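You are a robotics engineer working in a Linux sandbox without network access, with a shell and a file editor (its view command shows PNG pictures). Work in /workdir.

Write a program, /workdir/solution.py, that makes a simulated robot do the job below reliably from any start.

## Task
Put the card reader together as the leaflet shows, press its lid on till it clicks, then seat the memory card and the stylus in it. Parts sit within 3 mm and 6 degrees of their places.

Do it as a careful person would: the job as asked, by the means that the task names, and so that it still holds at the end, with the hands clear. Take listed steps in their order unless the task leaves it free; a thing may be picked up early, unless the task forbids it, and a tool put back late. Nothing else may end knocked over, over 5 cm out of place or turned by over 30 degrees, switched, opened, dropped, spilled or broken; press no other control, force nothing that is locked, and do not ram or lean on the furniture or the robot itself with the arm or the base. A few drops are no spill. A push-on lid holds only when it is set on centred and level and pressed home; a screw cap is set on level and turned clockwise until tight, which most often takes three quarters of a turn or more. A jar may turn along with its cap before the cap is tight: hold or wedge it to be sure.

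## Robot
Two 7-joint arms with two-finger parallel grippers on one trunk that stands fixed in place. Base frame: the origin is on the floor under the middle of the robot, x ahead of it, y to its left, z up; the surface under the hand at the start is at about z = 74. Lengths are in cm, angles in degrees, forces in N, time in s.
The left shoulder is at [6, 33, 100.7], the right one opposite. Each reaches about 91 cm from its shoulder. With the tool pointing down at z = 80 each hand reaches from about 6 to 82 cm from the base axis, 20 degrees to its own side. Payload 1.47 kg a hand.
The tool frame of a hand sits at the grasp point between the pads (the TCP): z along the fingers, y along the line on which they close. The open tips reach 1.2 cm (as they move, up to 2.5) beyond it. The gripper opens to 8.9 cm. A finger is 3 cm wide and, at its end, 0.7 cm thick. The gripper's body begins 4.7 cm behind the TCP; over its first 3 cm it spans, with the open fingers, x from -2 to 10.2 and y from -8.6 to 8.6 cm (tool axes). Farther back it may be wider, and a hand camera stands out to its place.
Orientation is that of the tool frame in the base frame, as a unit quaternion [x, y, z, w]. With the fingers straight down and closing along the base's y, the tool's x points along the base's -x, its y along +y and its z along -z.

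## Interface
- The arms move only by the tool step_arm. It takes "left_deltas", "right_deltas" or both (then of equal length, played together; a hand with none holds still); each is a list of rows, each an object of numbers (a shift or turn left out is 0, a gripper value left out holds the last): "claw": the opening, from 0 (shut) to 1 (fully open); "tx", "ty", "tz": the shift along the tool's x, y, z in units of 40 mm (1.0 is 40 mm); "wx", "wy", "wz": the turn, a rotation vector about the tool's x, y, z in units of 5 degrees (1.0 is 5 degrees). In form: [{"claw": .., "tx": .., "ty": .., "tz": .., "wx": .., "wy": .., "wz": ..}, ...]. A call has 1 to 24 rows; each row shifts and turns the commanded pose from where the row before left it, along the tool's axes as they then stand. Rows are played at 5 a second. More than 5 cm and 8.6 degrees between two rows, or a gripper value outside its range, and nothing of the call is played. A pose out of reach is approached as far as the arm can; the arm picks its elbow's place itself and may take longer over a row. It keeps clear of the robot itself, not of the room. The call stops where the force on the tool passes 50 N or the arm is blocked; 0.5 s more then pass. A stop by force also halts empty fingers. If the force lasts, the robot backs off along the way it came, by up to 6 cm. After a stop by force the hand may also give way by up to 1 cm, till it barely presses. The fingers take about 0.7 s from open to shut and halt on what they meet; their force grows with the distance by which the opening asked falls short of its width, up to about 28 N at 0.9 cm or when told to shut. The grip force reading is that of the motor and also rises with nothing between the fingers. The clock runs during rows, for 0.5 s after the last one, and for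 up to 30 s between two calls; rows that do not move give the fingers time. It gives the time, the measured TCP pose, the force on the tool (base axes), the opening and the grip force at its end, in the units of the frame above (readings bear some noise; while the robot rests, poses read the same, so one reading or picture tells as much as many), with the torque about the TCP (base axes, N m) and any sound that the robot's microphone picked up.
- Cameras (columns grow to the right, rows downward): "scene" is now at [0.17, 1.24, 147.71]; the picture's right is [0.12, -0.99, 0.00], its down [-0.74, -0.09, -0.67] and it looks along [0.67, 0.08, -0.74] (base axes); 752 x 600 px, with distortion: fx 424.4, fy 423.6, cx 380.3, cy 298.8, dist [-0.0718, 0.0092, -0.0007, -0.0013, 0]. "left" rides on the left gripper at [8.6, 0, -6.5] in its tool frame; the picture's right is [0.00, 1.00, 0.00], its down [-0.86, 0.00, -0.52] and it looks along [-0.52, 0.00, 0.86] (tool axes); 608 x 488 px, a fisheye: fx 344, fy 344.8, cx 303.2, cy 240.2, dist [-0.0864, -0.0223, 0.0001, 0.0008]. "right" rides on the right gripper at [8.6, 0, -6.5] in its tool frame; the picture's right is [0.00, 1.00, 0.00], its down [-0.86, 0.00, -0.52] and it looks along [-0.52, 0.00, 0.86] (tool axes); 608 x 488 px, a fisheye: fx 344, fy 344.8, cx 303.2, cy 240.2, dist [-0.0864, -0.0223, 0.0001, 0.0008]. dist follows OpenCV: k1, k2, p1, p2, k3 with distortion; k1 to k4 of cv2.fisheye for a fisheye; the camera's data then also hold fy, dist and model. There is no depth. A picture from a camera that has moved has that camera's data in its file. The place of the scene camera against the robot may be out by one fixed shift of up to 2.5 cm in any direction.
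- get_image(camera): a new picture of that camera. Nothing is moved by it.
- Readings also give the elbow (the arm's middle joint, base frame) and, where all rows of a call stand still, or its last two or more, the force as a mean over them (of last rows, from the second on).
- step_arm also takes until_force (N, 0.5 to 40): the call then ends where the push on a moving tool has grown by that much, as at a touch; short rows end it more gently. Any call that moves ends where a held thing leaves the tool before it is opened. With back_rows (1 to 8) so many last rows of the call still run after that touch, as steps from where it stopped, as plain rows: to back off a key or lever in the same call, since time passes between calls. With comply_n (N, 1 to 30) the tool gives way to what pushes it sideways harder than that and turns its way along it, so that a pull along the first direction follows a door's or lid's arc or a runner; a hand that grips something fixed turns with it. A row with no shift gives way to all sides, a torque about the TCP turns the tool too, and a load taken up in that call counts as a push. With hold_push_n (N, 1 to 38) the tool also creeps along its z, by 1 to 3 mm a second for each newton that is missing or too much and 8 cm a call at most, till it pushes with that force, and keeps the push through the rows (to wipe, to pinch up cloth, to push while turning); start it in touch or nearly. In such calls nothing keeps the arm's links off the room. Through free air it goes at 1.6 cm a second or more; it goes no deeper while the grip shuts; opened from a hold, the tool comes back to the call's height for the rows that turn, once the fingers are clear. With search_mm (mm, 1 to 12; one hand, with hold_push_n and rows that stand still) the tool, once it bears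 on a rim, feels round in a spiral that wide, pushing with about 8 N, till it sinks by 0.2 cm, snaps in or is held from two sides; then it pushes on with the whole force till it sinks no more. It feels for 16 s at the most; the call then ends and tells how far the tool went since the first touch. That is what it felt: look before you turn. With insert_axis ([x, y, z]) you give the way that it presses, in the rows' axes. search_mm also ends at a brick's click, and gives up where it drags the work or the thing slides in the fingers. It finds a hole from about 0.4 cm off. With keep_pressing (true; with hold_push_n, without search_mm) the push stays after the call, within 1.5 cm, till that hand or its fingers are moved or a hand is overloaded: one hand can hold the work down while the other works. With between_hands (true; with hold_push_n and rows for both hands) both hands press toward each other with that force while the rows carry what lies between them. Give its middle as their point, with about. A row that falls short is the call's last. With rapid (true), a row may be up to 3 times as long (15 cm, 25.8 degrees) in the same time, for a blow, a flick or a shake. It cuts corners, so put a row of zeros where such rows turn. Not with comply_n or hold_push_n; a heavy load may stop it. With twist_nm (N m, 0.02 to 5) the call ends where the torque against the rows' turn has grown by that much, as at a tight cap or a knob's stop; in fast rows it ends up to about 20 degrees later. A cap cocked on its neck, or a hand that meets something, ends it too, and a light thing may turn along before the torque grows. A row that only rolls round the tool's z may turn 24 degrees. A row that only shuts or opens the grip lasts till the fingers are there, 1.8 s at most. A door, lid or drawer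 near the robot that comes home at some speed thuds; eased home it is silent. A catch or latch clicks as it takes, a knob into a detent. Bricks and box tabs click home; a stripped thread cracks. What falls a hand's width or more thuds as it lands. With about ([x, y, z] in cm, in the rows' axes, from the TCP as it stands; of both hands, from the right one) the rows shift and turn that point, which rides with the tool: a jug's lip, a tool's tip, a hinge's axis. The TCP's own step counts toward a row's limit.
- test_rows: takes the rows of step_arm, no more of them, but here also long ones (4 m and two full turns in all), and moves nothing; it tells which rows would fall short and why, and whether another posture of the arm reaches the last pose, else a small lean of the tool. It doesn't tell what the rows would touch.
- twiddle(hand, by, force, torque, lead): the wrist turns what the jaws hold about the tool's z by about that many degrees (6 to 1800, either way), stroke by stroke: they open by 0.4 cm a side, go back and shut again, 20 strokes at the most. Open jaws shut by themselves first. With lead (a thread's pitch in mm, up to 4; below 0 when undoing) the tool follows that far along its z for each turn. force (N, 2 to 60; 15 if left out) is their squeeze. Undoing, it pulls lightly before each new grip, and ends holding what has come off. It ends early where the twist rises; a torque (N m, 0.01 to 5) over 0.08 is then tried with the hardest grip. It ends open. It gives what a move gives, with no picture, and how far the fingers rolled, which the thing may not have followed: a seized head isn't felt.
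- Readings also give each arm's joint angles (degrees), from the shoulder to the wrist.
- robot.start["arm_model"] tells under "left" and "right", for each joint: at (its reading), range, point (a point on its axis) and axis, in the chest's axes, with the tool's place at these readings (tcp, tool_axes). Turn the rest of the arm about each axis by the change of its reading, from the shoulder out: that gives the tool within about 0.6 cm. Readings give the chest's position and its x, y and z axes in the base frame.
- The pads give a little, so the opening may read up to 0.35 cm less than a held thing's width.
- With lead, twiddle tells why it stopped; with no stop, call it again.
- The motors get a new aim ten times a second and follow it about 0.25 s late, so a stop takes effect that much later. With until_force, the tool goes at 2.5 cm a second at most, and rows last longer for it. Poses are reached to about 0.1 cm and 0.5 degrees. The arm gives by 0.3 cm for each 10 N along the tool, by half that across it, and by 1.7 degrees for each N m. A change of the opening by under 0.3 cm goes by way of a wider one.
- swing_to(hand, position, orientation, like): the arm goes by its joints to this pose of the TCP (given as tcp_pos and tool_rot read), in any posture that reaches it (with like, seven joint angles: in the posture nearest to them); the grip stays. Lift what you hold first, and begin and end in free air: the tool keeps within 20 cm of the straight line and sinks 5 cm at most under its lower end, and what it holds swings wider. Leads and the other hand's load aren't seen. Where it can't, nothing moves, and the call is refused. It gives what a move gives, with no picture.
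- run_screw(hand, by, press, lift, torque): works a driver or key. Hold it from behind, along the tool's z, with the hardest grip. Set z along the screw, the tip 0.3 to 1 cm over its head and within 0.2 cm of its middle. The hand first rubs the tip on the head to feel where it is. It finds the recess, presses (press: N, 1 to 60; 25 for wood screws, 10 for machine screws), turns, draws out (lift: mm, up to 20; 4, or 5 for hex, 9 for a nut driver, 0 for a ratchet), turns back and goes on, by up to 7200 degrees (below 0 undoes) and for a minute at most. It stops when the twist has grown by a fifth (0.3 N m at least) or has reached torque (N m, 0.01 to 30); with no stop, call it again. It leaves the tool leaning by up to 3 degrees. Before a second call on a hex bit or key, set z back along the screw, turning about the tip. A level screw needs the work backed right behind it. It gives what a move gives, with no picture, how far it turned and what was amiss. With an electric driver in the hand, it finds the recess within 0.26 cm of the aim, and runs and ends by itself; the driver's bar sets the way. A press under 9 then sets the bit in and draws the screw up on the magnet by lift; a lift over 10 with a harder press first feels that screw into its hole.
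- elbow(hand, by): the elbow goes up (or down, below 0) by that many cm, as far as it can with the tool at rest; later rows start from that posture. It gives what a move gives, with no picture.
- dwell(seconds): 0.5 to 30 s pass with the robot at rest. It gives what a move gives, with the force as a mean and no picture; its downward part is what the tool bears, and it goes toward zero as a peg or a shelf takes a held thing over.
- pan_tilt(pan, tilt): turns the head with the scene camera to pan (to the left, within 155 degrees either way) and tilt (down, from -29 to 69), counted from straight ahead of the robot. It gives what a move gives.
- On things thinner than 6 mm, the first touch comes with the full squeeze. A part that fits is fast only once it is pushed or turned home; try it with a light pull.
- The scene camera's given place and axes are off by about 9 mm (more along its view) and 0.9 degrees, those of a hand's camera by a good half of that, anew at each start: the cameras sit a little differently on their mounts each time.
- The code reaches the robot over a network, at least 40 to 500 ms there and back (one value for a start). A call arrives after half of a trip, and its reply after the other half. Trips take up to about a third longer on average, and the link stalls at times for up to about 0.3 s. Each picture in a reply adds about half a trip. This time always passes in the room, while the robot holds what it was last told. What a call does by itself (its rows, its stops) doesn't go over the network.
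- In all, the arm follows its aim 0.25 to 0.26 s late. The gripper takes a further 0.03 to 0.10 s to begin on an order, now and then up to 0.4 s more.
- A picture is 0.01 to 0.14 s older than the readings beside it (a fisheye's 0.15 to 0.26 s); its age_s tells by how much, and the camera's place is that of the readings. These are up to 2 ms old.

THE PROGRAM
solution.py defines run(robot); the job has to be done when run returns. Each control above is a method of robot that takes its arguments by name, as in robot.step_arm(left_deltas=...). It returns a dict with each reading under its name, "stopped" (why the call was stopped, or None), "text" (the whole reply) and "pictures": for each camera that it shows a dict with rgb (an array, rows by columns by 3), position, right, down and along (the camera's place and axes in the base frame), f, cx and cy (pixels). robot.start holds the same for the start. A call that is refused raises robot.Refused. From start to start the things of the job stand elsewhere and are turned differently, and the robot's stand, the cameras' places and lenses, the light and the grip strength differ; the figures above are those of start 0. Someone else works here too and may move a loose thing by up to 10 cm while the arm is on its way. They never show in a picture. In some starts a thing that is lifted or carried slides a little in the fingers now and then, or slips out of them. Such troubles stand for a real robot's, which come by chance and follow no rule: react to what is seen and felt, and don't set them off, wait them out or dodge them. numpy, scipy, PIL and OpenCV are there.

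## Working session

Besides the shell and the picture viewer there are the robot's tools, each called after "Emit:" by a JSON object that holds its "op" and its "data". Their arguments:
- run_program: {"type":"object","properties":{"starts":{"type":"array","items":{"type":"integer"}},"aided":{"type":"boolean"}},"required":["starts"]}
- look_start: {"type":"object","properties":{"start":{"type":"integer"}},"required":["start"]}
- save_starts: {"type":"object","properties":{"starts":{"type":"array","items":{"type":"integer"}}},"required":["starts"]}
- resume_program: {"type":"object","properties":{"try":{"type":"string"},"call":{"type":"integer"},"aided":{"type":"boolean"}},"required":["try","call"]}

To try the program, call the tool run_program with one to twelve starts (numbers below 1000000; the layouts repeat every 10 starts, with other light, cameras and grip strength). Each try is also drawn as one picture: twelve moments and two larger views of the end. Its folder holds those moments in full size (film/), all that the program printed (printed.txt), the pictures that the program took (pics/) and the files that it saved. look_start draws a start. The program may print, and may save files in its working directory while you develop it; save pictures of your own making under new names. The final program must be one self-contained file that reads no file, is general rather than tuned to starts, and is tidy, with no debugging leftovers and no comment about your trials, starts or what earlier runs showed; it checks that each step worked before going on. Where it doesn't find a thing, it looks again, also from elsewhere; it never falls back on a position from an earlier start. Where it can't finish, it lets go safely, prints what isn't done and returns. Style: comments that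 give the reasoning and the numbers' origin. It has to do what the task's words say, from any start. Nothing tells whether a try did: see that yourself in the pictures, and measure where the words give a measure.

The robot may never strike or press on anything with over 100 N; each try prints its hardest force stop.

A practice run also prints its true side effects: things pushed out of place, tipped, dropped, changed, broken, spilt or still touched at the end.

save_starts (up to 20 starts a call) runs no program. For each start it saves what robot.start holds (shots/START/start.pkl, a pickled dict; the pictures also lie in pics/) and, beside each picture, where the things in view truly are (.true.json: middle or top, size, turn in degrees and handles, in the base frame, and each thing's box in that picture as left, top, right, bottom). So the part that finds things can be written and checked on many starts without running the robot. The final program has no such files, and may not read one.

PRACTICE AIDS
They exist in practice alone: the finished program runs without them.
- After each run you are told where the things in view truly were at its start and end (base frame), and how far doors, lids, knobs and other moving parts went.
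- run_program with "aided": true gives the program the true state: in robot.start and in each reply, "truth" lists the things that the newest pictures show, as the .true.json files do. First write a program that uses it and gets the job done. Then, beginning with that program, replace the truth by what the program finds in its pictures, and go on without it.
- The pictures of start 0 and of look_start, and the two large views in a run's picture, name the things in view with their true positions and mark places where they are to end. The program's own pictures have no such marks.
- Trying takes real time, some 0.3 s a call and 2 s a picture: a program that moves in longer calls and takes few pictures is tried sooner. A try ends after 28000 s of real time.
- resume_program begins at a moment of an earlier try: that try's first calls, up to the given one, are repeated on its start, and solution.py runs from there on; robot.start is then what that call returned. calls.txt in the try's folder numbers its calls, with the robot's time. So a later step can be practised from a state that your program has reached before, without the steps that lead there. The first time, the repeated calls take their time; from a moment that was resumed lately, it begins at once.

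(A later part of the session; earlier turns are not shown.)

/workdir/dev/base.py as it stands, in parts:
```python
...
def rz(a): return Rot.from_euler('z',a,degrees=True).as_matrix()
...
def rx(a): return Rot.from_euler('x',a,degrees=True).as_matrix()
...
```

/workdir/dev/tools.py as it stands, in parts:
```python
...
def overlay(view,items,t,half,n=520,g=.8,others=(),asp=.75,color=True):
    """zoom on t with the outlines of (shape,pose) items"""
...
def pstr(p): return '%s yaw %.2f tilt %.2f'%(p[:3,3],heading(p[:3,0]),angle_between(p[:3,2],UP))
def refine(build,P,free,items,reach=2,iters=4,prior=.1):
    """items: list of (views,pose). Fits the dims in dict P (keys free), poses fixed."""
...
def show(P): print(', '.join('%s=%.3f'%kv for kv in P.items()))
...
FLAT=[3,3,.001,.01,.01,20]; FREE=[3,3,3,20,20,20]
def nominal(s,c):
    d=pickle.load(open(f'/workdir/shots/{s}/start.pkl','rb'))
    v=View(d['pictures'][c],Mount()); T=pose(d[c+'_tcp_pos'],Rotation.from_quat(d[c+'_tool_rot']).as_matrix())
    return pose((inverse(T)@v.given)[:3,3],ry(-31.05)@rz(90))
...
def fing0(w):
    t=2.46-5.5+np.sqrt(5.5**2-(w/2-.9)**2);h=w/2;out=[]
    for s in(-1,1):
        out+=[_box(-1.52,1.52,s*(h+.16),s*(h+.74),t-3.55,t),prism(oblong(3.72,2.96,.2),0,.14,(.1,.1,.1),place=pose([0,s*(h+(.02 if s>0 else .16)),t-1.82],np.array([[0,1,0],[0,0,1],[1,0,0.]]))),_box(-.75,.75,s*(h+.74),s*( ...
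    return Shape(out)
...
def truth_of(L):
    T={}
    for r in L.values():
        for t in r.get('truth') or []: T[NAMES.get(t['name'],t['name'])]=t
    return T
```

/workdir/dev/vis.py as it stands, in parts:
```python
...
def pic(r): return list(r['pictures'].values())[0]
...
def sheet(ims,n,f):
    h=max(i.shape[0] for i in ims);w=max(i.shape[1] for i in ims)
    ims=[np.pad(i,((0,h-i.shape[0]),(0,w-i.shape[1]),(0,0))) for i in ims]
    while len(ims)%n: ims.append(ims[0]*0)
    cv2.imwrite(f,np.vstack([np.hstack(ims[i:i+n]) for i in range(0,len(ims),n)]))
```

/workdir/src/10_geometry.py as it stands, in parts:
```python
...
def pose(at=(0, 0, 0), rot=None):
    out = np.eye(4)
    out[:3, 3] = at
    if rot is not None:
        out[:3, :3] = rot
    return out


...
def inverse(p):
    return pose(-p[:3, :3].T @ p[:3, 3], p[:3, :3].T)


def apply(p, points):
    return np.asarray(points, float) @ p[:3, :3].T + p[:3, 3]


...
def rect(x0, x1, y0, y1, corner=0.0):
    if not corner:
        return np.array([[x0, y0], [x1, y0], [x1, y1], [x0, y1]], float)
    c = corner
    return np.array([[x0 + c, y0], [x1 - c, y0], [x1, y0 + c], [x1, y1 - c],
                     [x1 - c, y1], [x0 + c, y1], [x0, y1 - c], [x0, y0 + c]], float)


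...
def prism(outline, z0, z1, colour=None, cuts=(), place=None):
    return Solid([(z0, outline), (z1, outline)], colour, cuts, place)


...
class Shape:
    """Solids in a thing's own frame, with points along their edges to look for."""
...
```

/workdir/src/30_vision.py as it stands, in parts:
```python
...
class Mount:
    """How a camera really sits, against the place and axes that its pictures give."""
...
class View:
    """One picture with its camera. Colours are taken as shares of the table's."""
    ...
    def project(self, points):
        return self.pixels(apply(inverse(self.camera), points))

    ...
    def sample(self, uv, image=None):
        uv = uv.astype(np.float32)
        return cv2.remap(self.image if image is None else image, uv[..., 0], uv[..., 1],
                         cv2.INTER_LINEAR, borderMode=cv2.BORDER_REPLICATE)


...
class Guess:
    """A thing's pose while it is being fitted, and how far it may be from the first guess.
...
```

View /workdir/v/b.png

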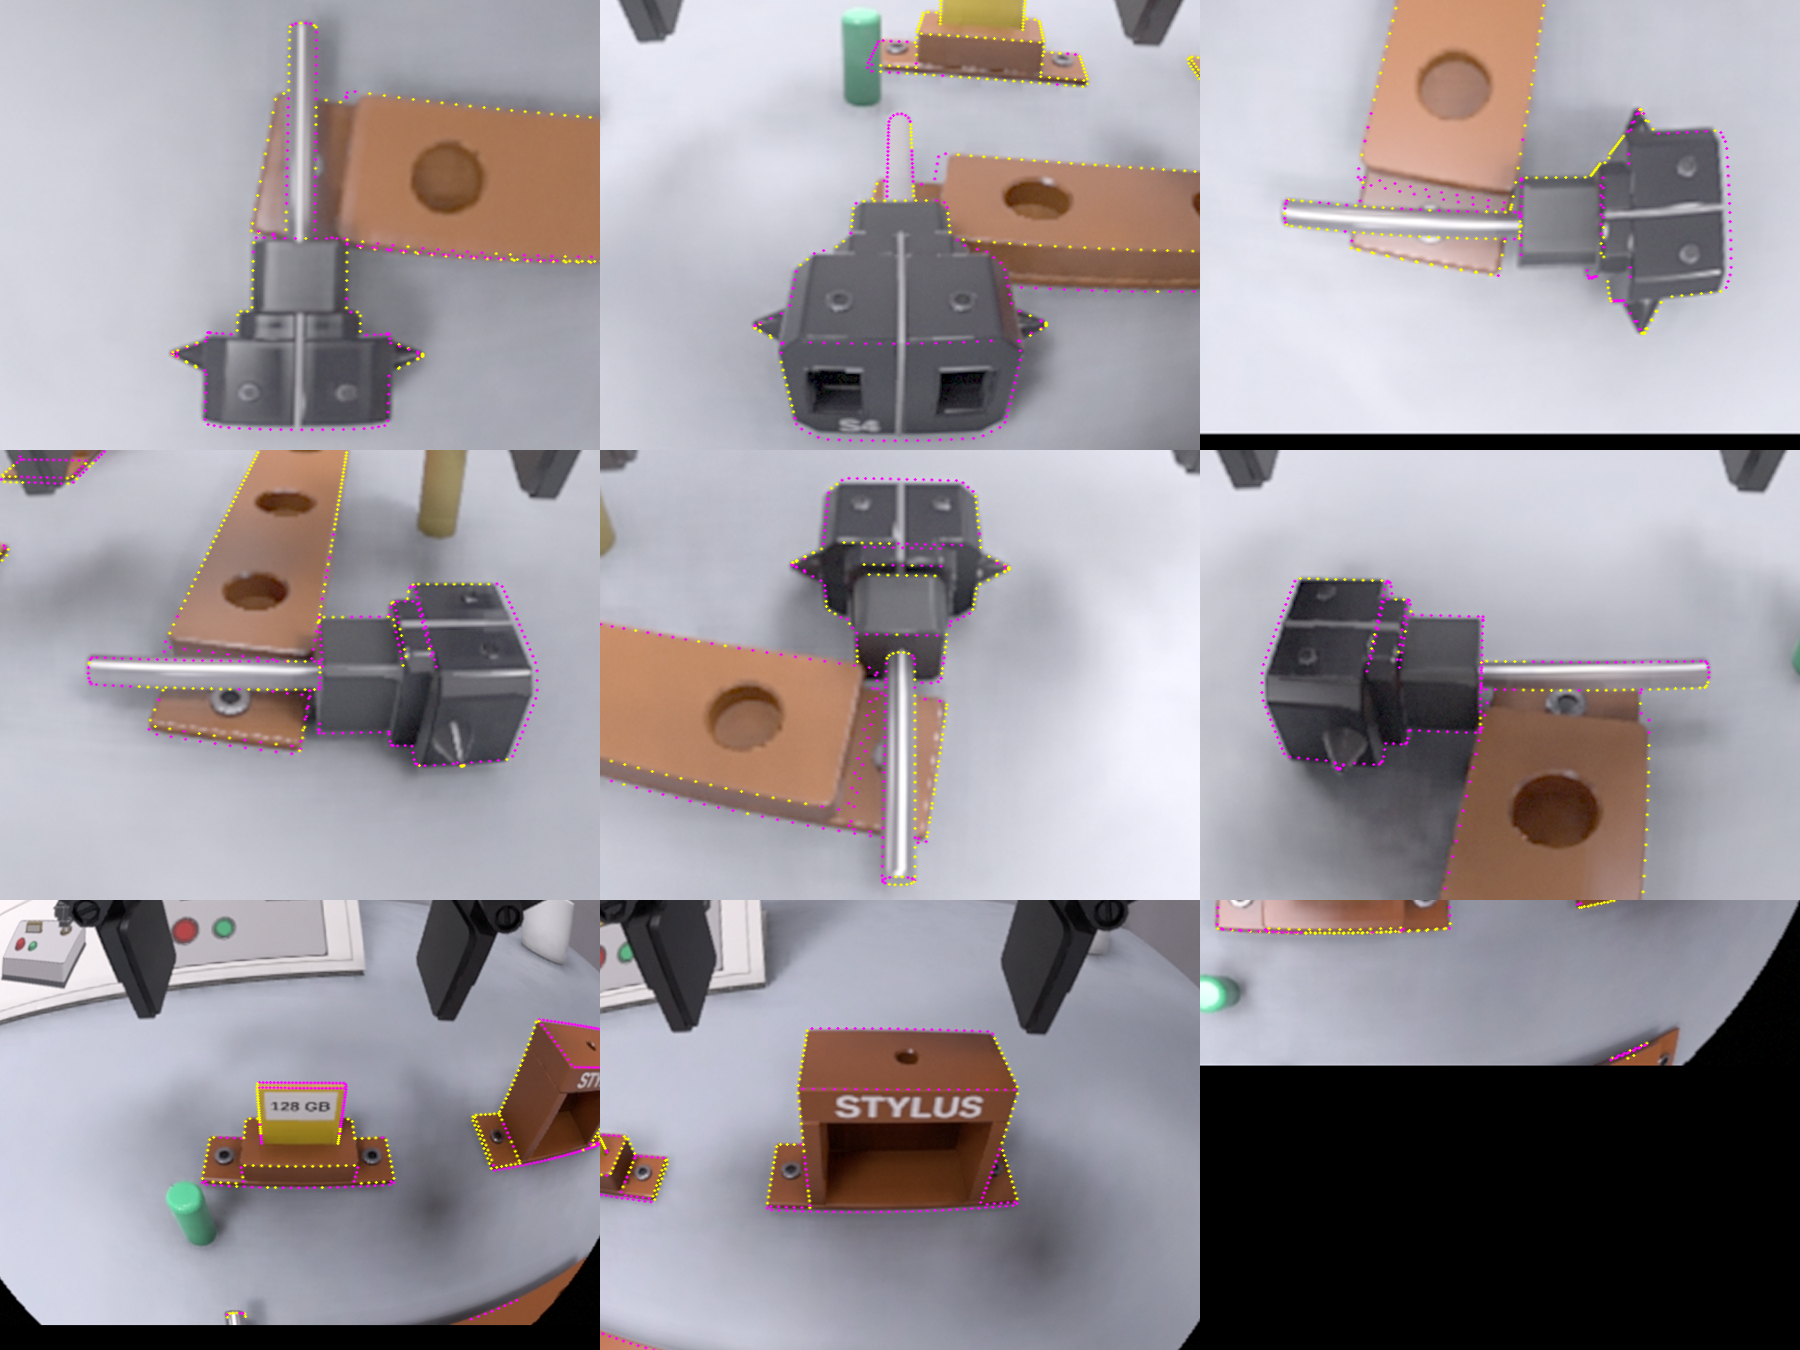

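View /workdir/v/a.png

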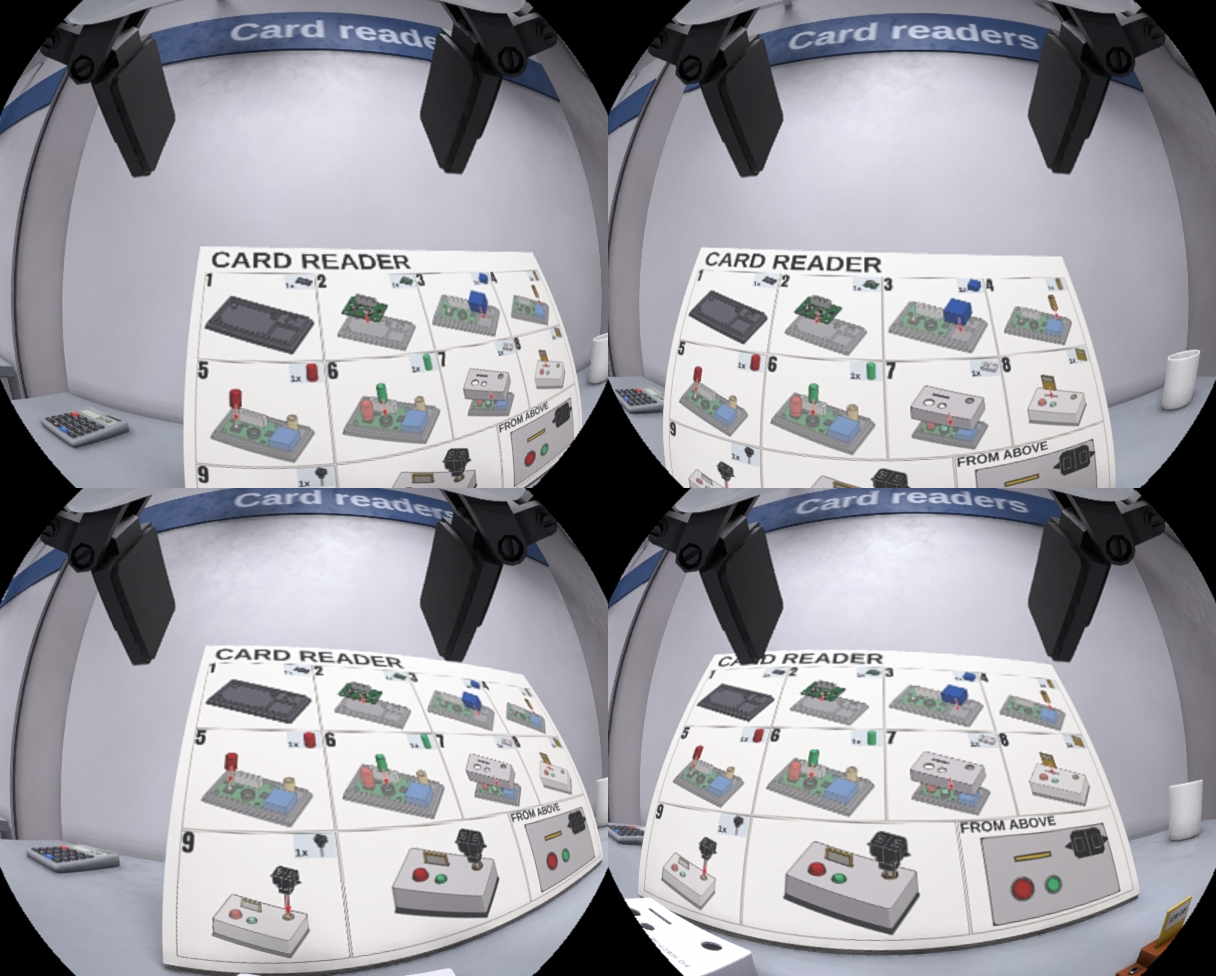

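```bash
cd /workdir; cat > dev/t3.py <<'E'
from tools import *
ims=[]
for s in (0,3,5,7,8,9):
    L=pickle.load(open(f'runs/005_start{s}/log.pkl','rb'))
    v=View(pic(L['scene']),Mount());im=np.ascontiguousarray(v.rgb[...,::-1]).copy()
    for x in range(20,130,10):
        for y in range(-70,71,10):
            q=v.project(np.array([x,y,74.]));cv2.circle(im,tuple(int(a) for a in q),2,(0,0,255) if x==50 or y==0 else (0,255,255),-1)
    ims.append(im)
sheet(ims,3,'v/a.png')
E
python dev/t3.py; ls runs/004_start6/film | head -30
```

```text
00_0s.png
01_25s.png
02_43s.png
03_70s.png
04_94s.png
05_114s.png
06_147s.png
07_174s.png
08_217s.png
09_270s.png
10_319s.png
11_375s.png
```

View /workdir/v/a.png

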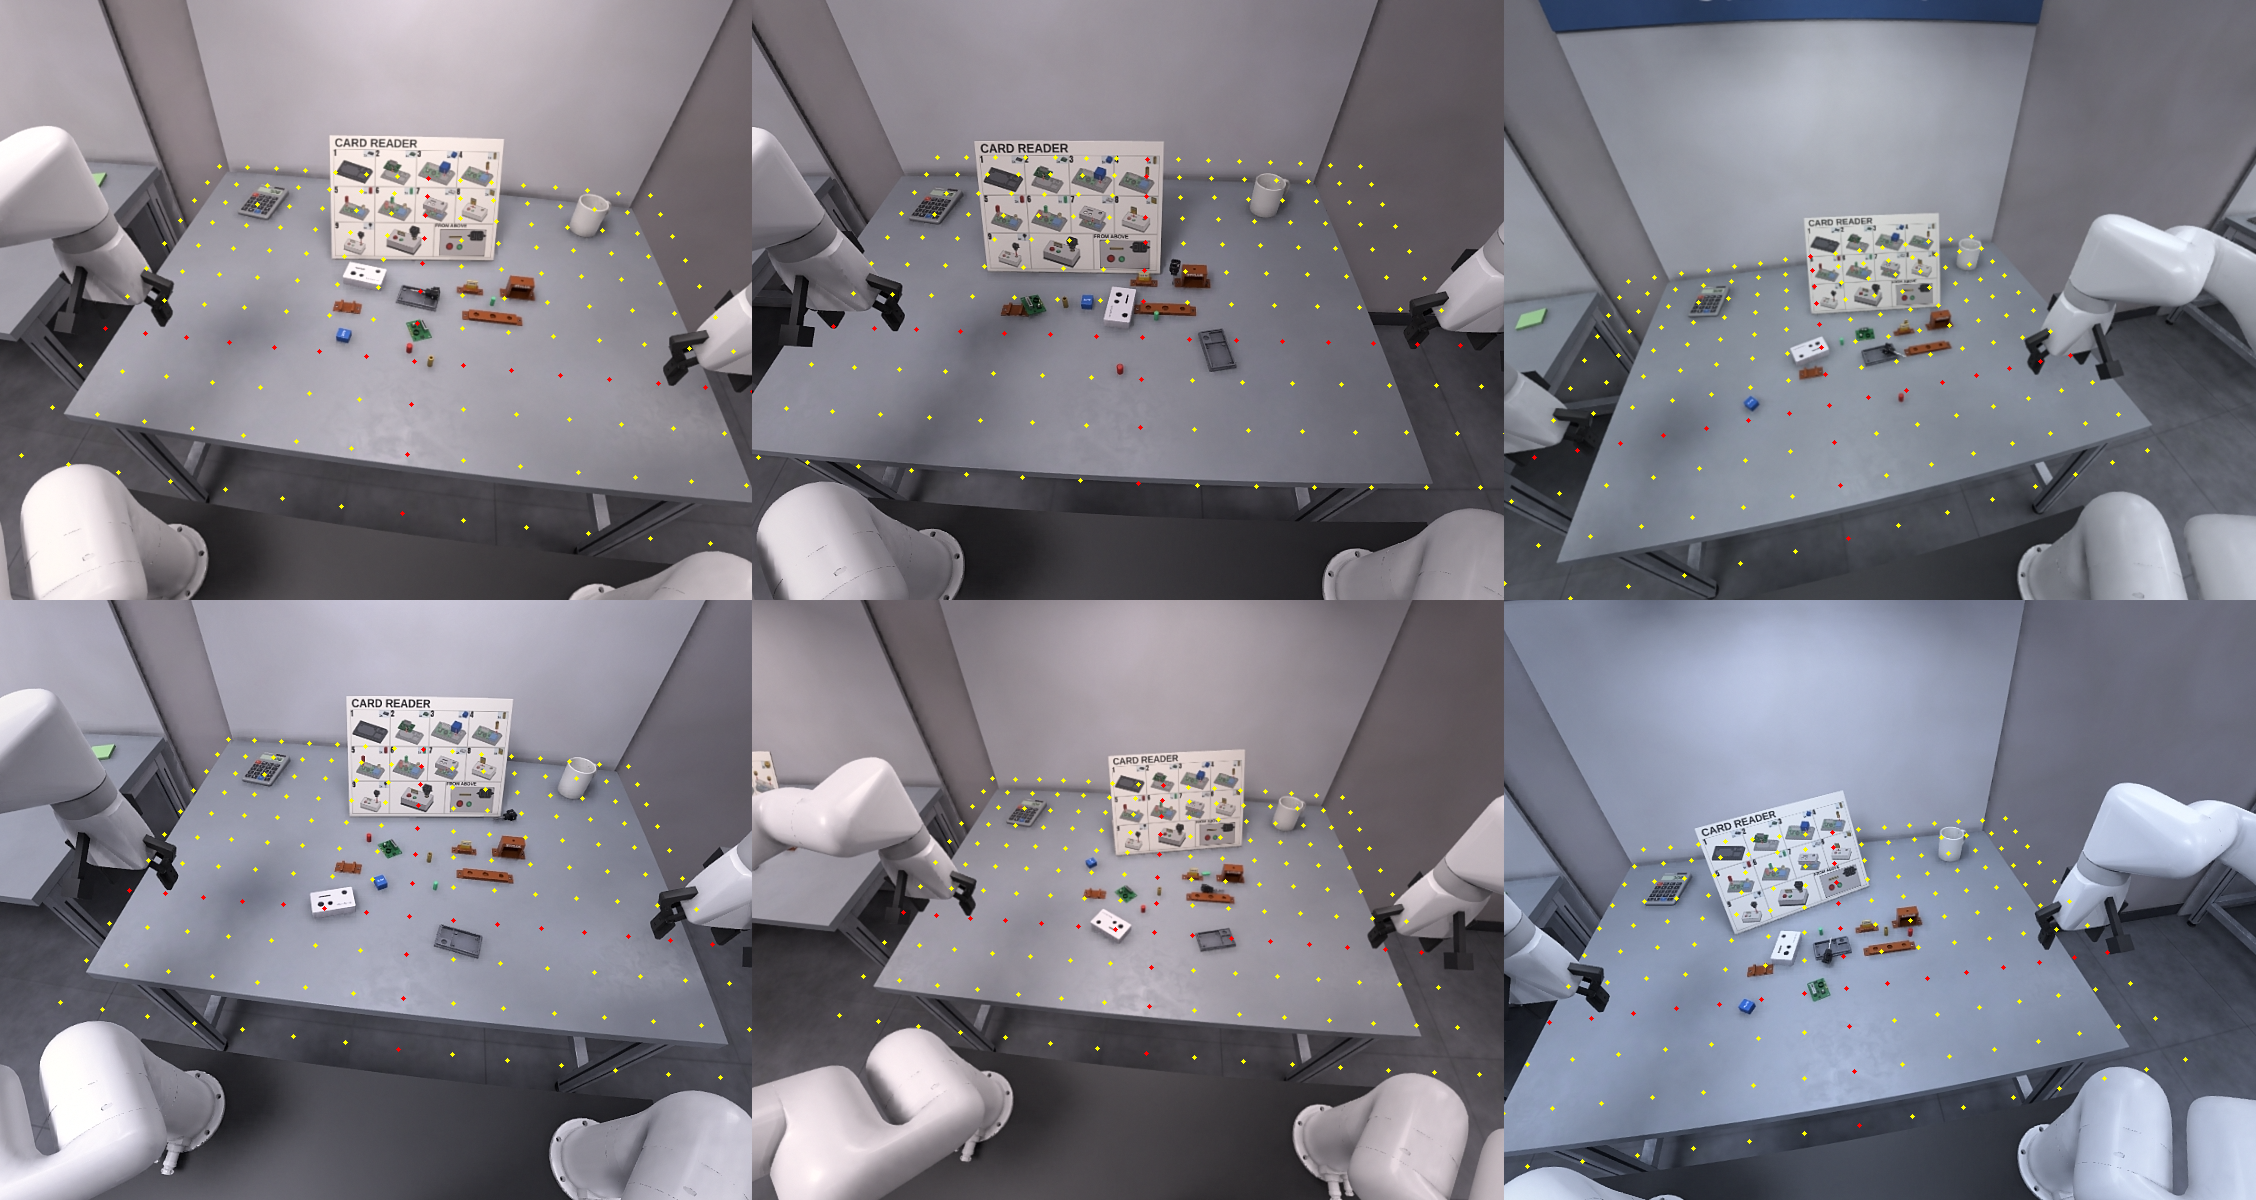

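View /workdir/runs/004_start6/film.png

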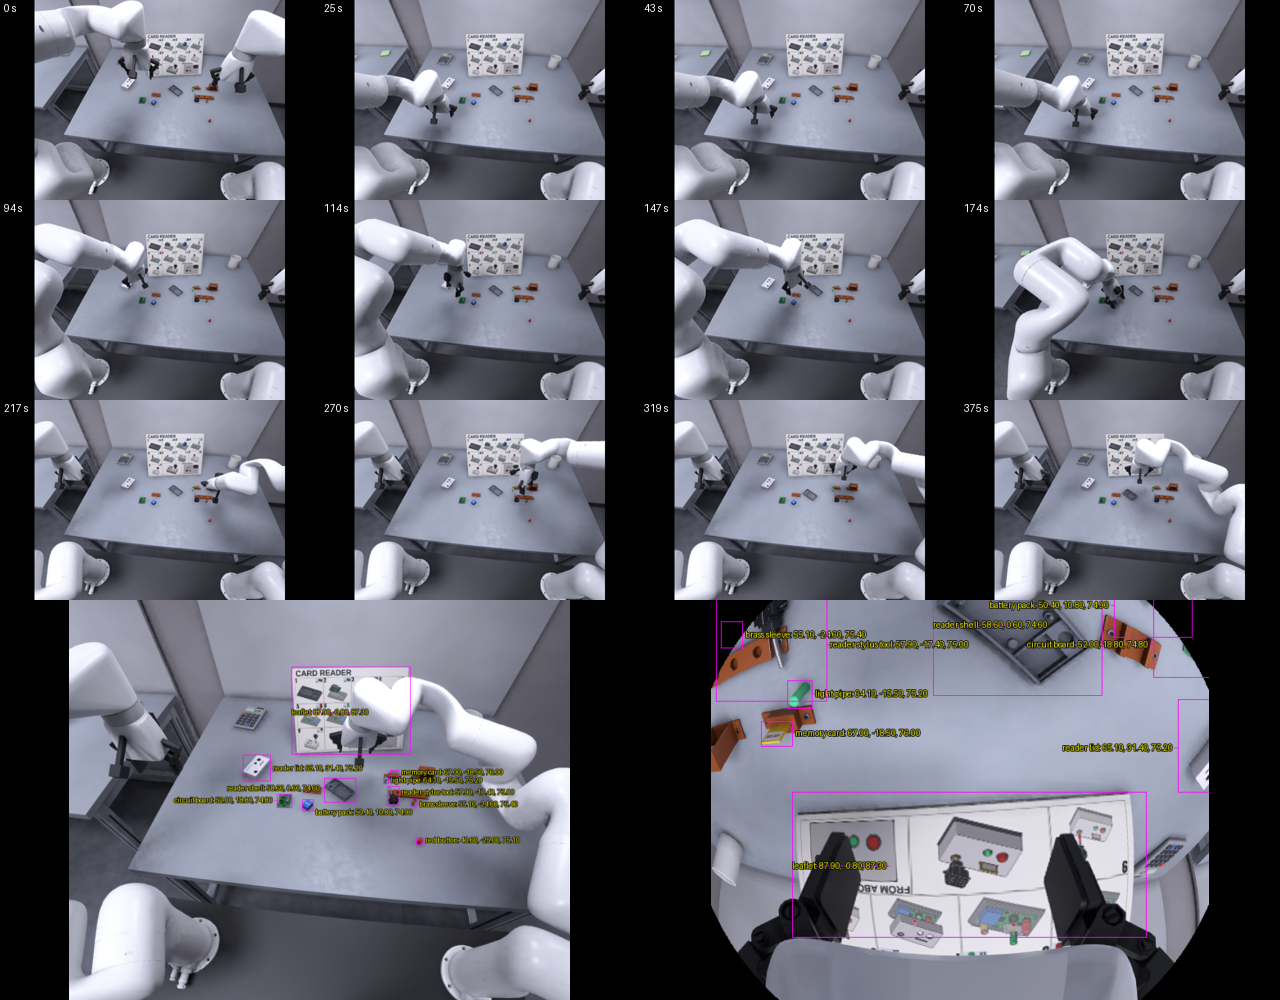

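```bash
cd /workdir; cat > dev/t4.py <<'E'
from tools import *
M=pickle.load(open('dev/mounts005.pkl','rb'))
def leaf(w=42.,l=32.6,lean=36.,z0=0.2,t=.3):
    return Shape([prism(rect(-w/2,w/2,0,t),0,l,(1.5,1.45,1.38),place=pose([0,0,z0],rx(-lean)))],.5)
for s in (0,3,7,9):
    L=pickle.load(open(f'runs/005_start{s}/log.pkl','rb'));T=truth_of(L);t=T['leaflet']
    V=[]
    for c in('left','right'):
        m=Mount();m.error=M[s,c]
        for i in range(4):
            v=View(pic(L[c+str(i)]),m);v.hand=[(fing0(8.88),v.given@inverse(nominal(s,c)))];V.append(v)
    ms=Mount();V.append(View(pic(L['scene']),ms))
    p=pose([*t['centre'][:2],74],rz(t['yaw']))@pose([0,-9.65,0])
    P=dict(w=42.,l=32.6,lean=36.,z0=.2,t=.3)
    g=Guess(leaf(**P),p,FLAT)
    for k in range(4):
        g=Guess(leaf(**P),g.pose,FLAT);fit([g],V,(10,6,3) if k==0 else (3,2),mounts=[ms] if k else [])
        P=refine(leaf,P,['w','l','lean','z0'],[(V,g.pose)],reach=4,prior=1.)
    print(s,t,pstr(g.pose),p[:3,3],g.agreement);show(P)
    v=V[4];print([np.round(v.sample(v.project(apply(g.pose@pose([0,0,.2],rx(-36)),[[[x,0,.4] for x in(-20,-10,0,10,20)]])))[0],2)])
sheet([overlay(V[i],[(g.shape,g.pose)],g.centre,30,700) for i in (1,2,7,8)],2,'v/a.png')
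E
python dev/t4.py
```

```text
0 {'name': 'leaflet', 'centre': [90.4, 2.4, 87.3], 'size': [42.0, 19.3, 26.5], 'yaw': -82.0, 'tilt': 0, 'foot_top_z': [74.0, 100.5]} [80.964  1.224 74.   ] yaw -82.38 tilt 0.00 [80.844  1.057 74.   ] 0.7339760516061044
w=41.929, l=32.609, lean=29.439, z0=0.350, t=0.300
[array([[0.04, 0.03, 0.04],
       [1.26, 1.2 , 1.11],
       [1.31, 1.26, 1.17],
       [1.19, 1.12, 1.05],
       [1.11, 1.05, 0.97]], dtype=float32)]
3 {'name': 'leaflet', 'centre': [79.2, 18.9, 87.3], 'size': [42.0, 19.3, 26.5], 'yaw': -89.0, 'tilt': 0, 'foot_top_z': [74.0, 100.5]} [69.699 18.697 74.   ] yaw -88.91 tilt 0.00 [69.551 18.732 74.   ] 0.6866854408261621
w=42.023, l=32.619, lean=29.918, z0=0.222, t=0.300
[array([[1.26, 1.21, 1.12],
       [0.95, 0.9 , 0.84],
       [0.29, 0.28, 0.27],
       [1.37, 1.34, 1.23],
       [1.33, 1.26, 1.15]], dtype=float32)]
7 {'name': 'leaflet', 'centre': [93.2, -1.8, 87.3], 'size': [42.0, 19.3, 26.5], 'yaw': -83.0, 'tilt': 0, 'foot_top_z': [74.0, 100.5]} [83.731 -3.094 74.   ] yaw -82.58 tilt 0.00 [83.622 -2.976 74.   ] 0.8325981083324049
w=42.070, l=31.592, lean=29.527, z0=0.291, t=0.300
[array([[0.22, 0.22, 0.21],
       [1.23, 1.19, 1.1 ],
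       [1.25, 1.21, 1.12],
       [1.21, 1.16, 1.07],
       [0.99, 0.95, 0.88]], dtype=float32)]
9 {'name': 'leaflet', 'centre': [87.0, 11.4, 87.3], 'size': [42.0, 19.3, 26.5], 'yaw': -70.0, 'tilt': 0, 'foot_top_z': [74.0, 100.5]} [78.016  8.167 74.   ] yaw -70.47 tilt 0.00 [77.932  8.1   74.   ] 0.7814013300008893
w=42.083, l=30.706, lean=30.105, z0=0.315, t=0.300
[array([[1.02, 0.98, 0.91],
       [0.07, 0.06, 0.07],
       [1.32, 1.27, 1.17],
       [1.35, 1.3 , 1.19],
       [1.35, 1.29, 1.19]], dtype=float32)]
```

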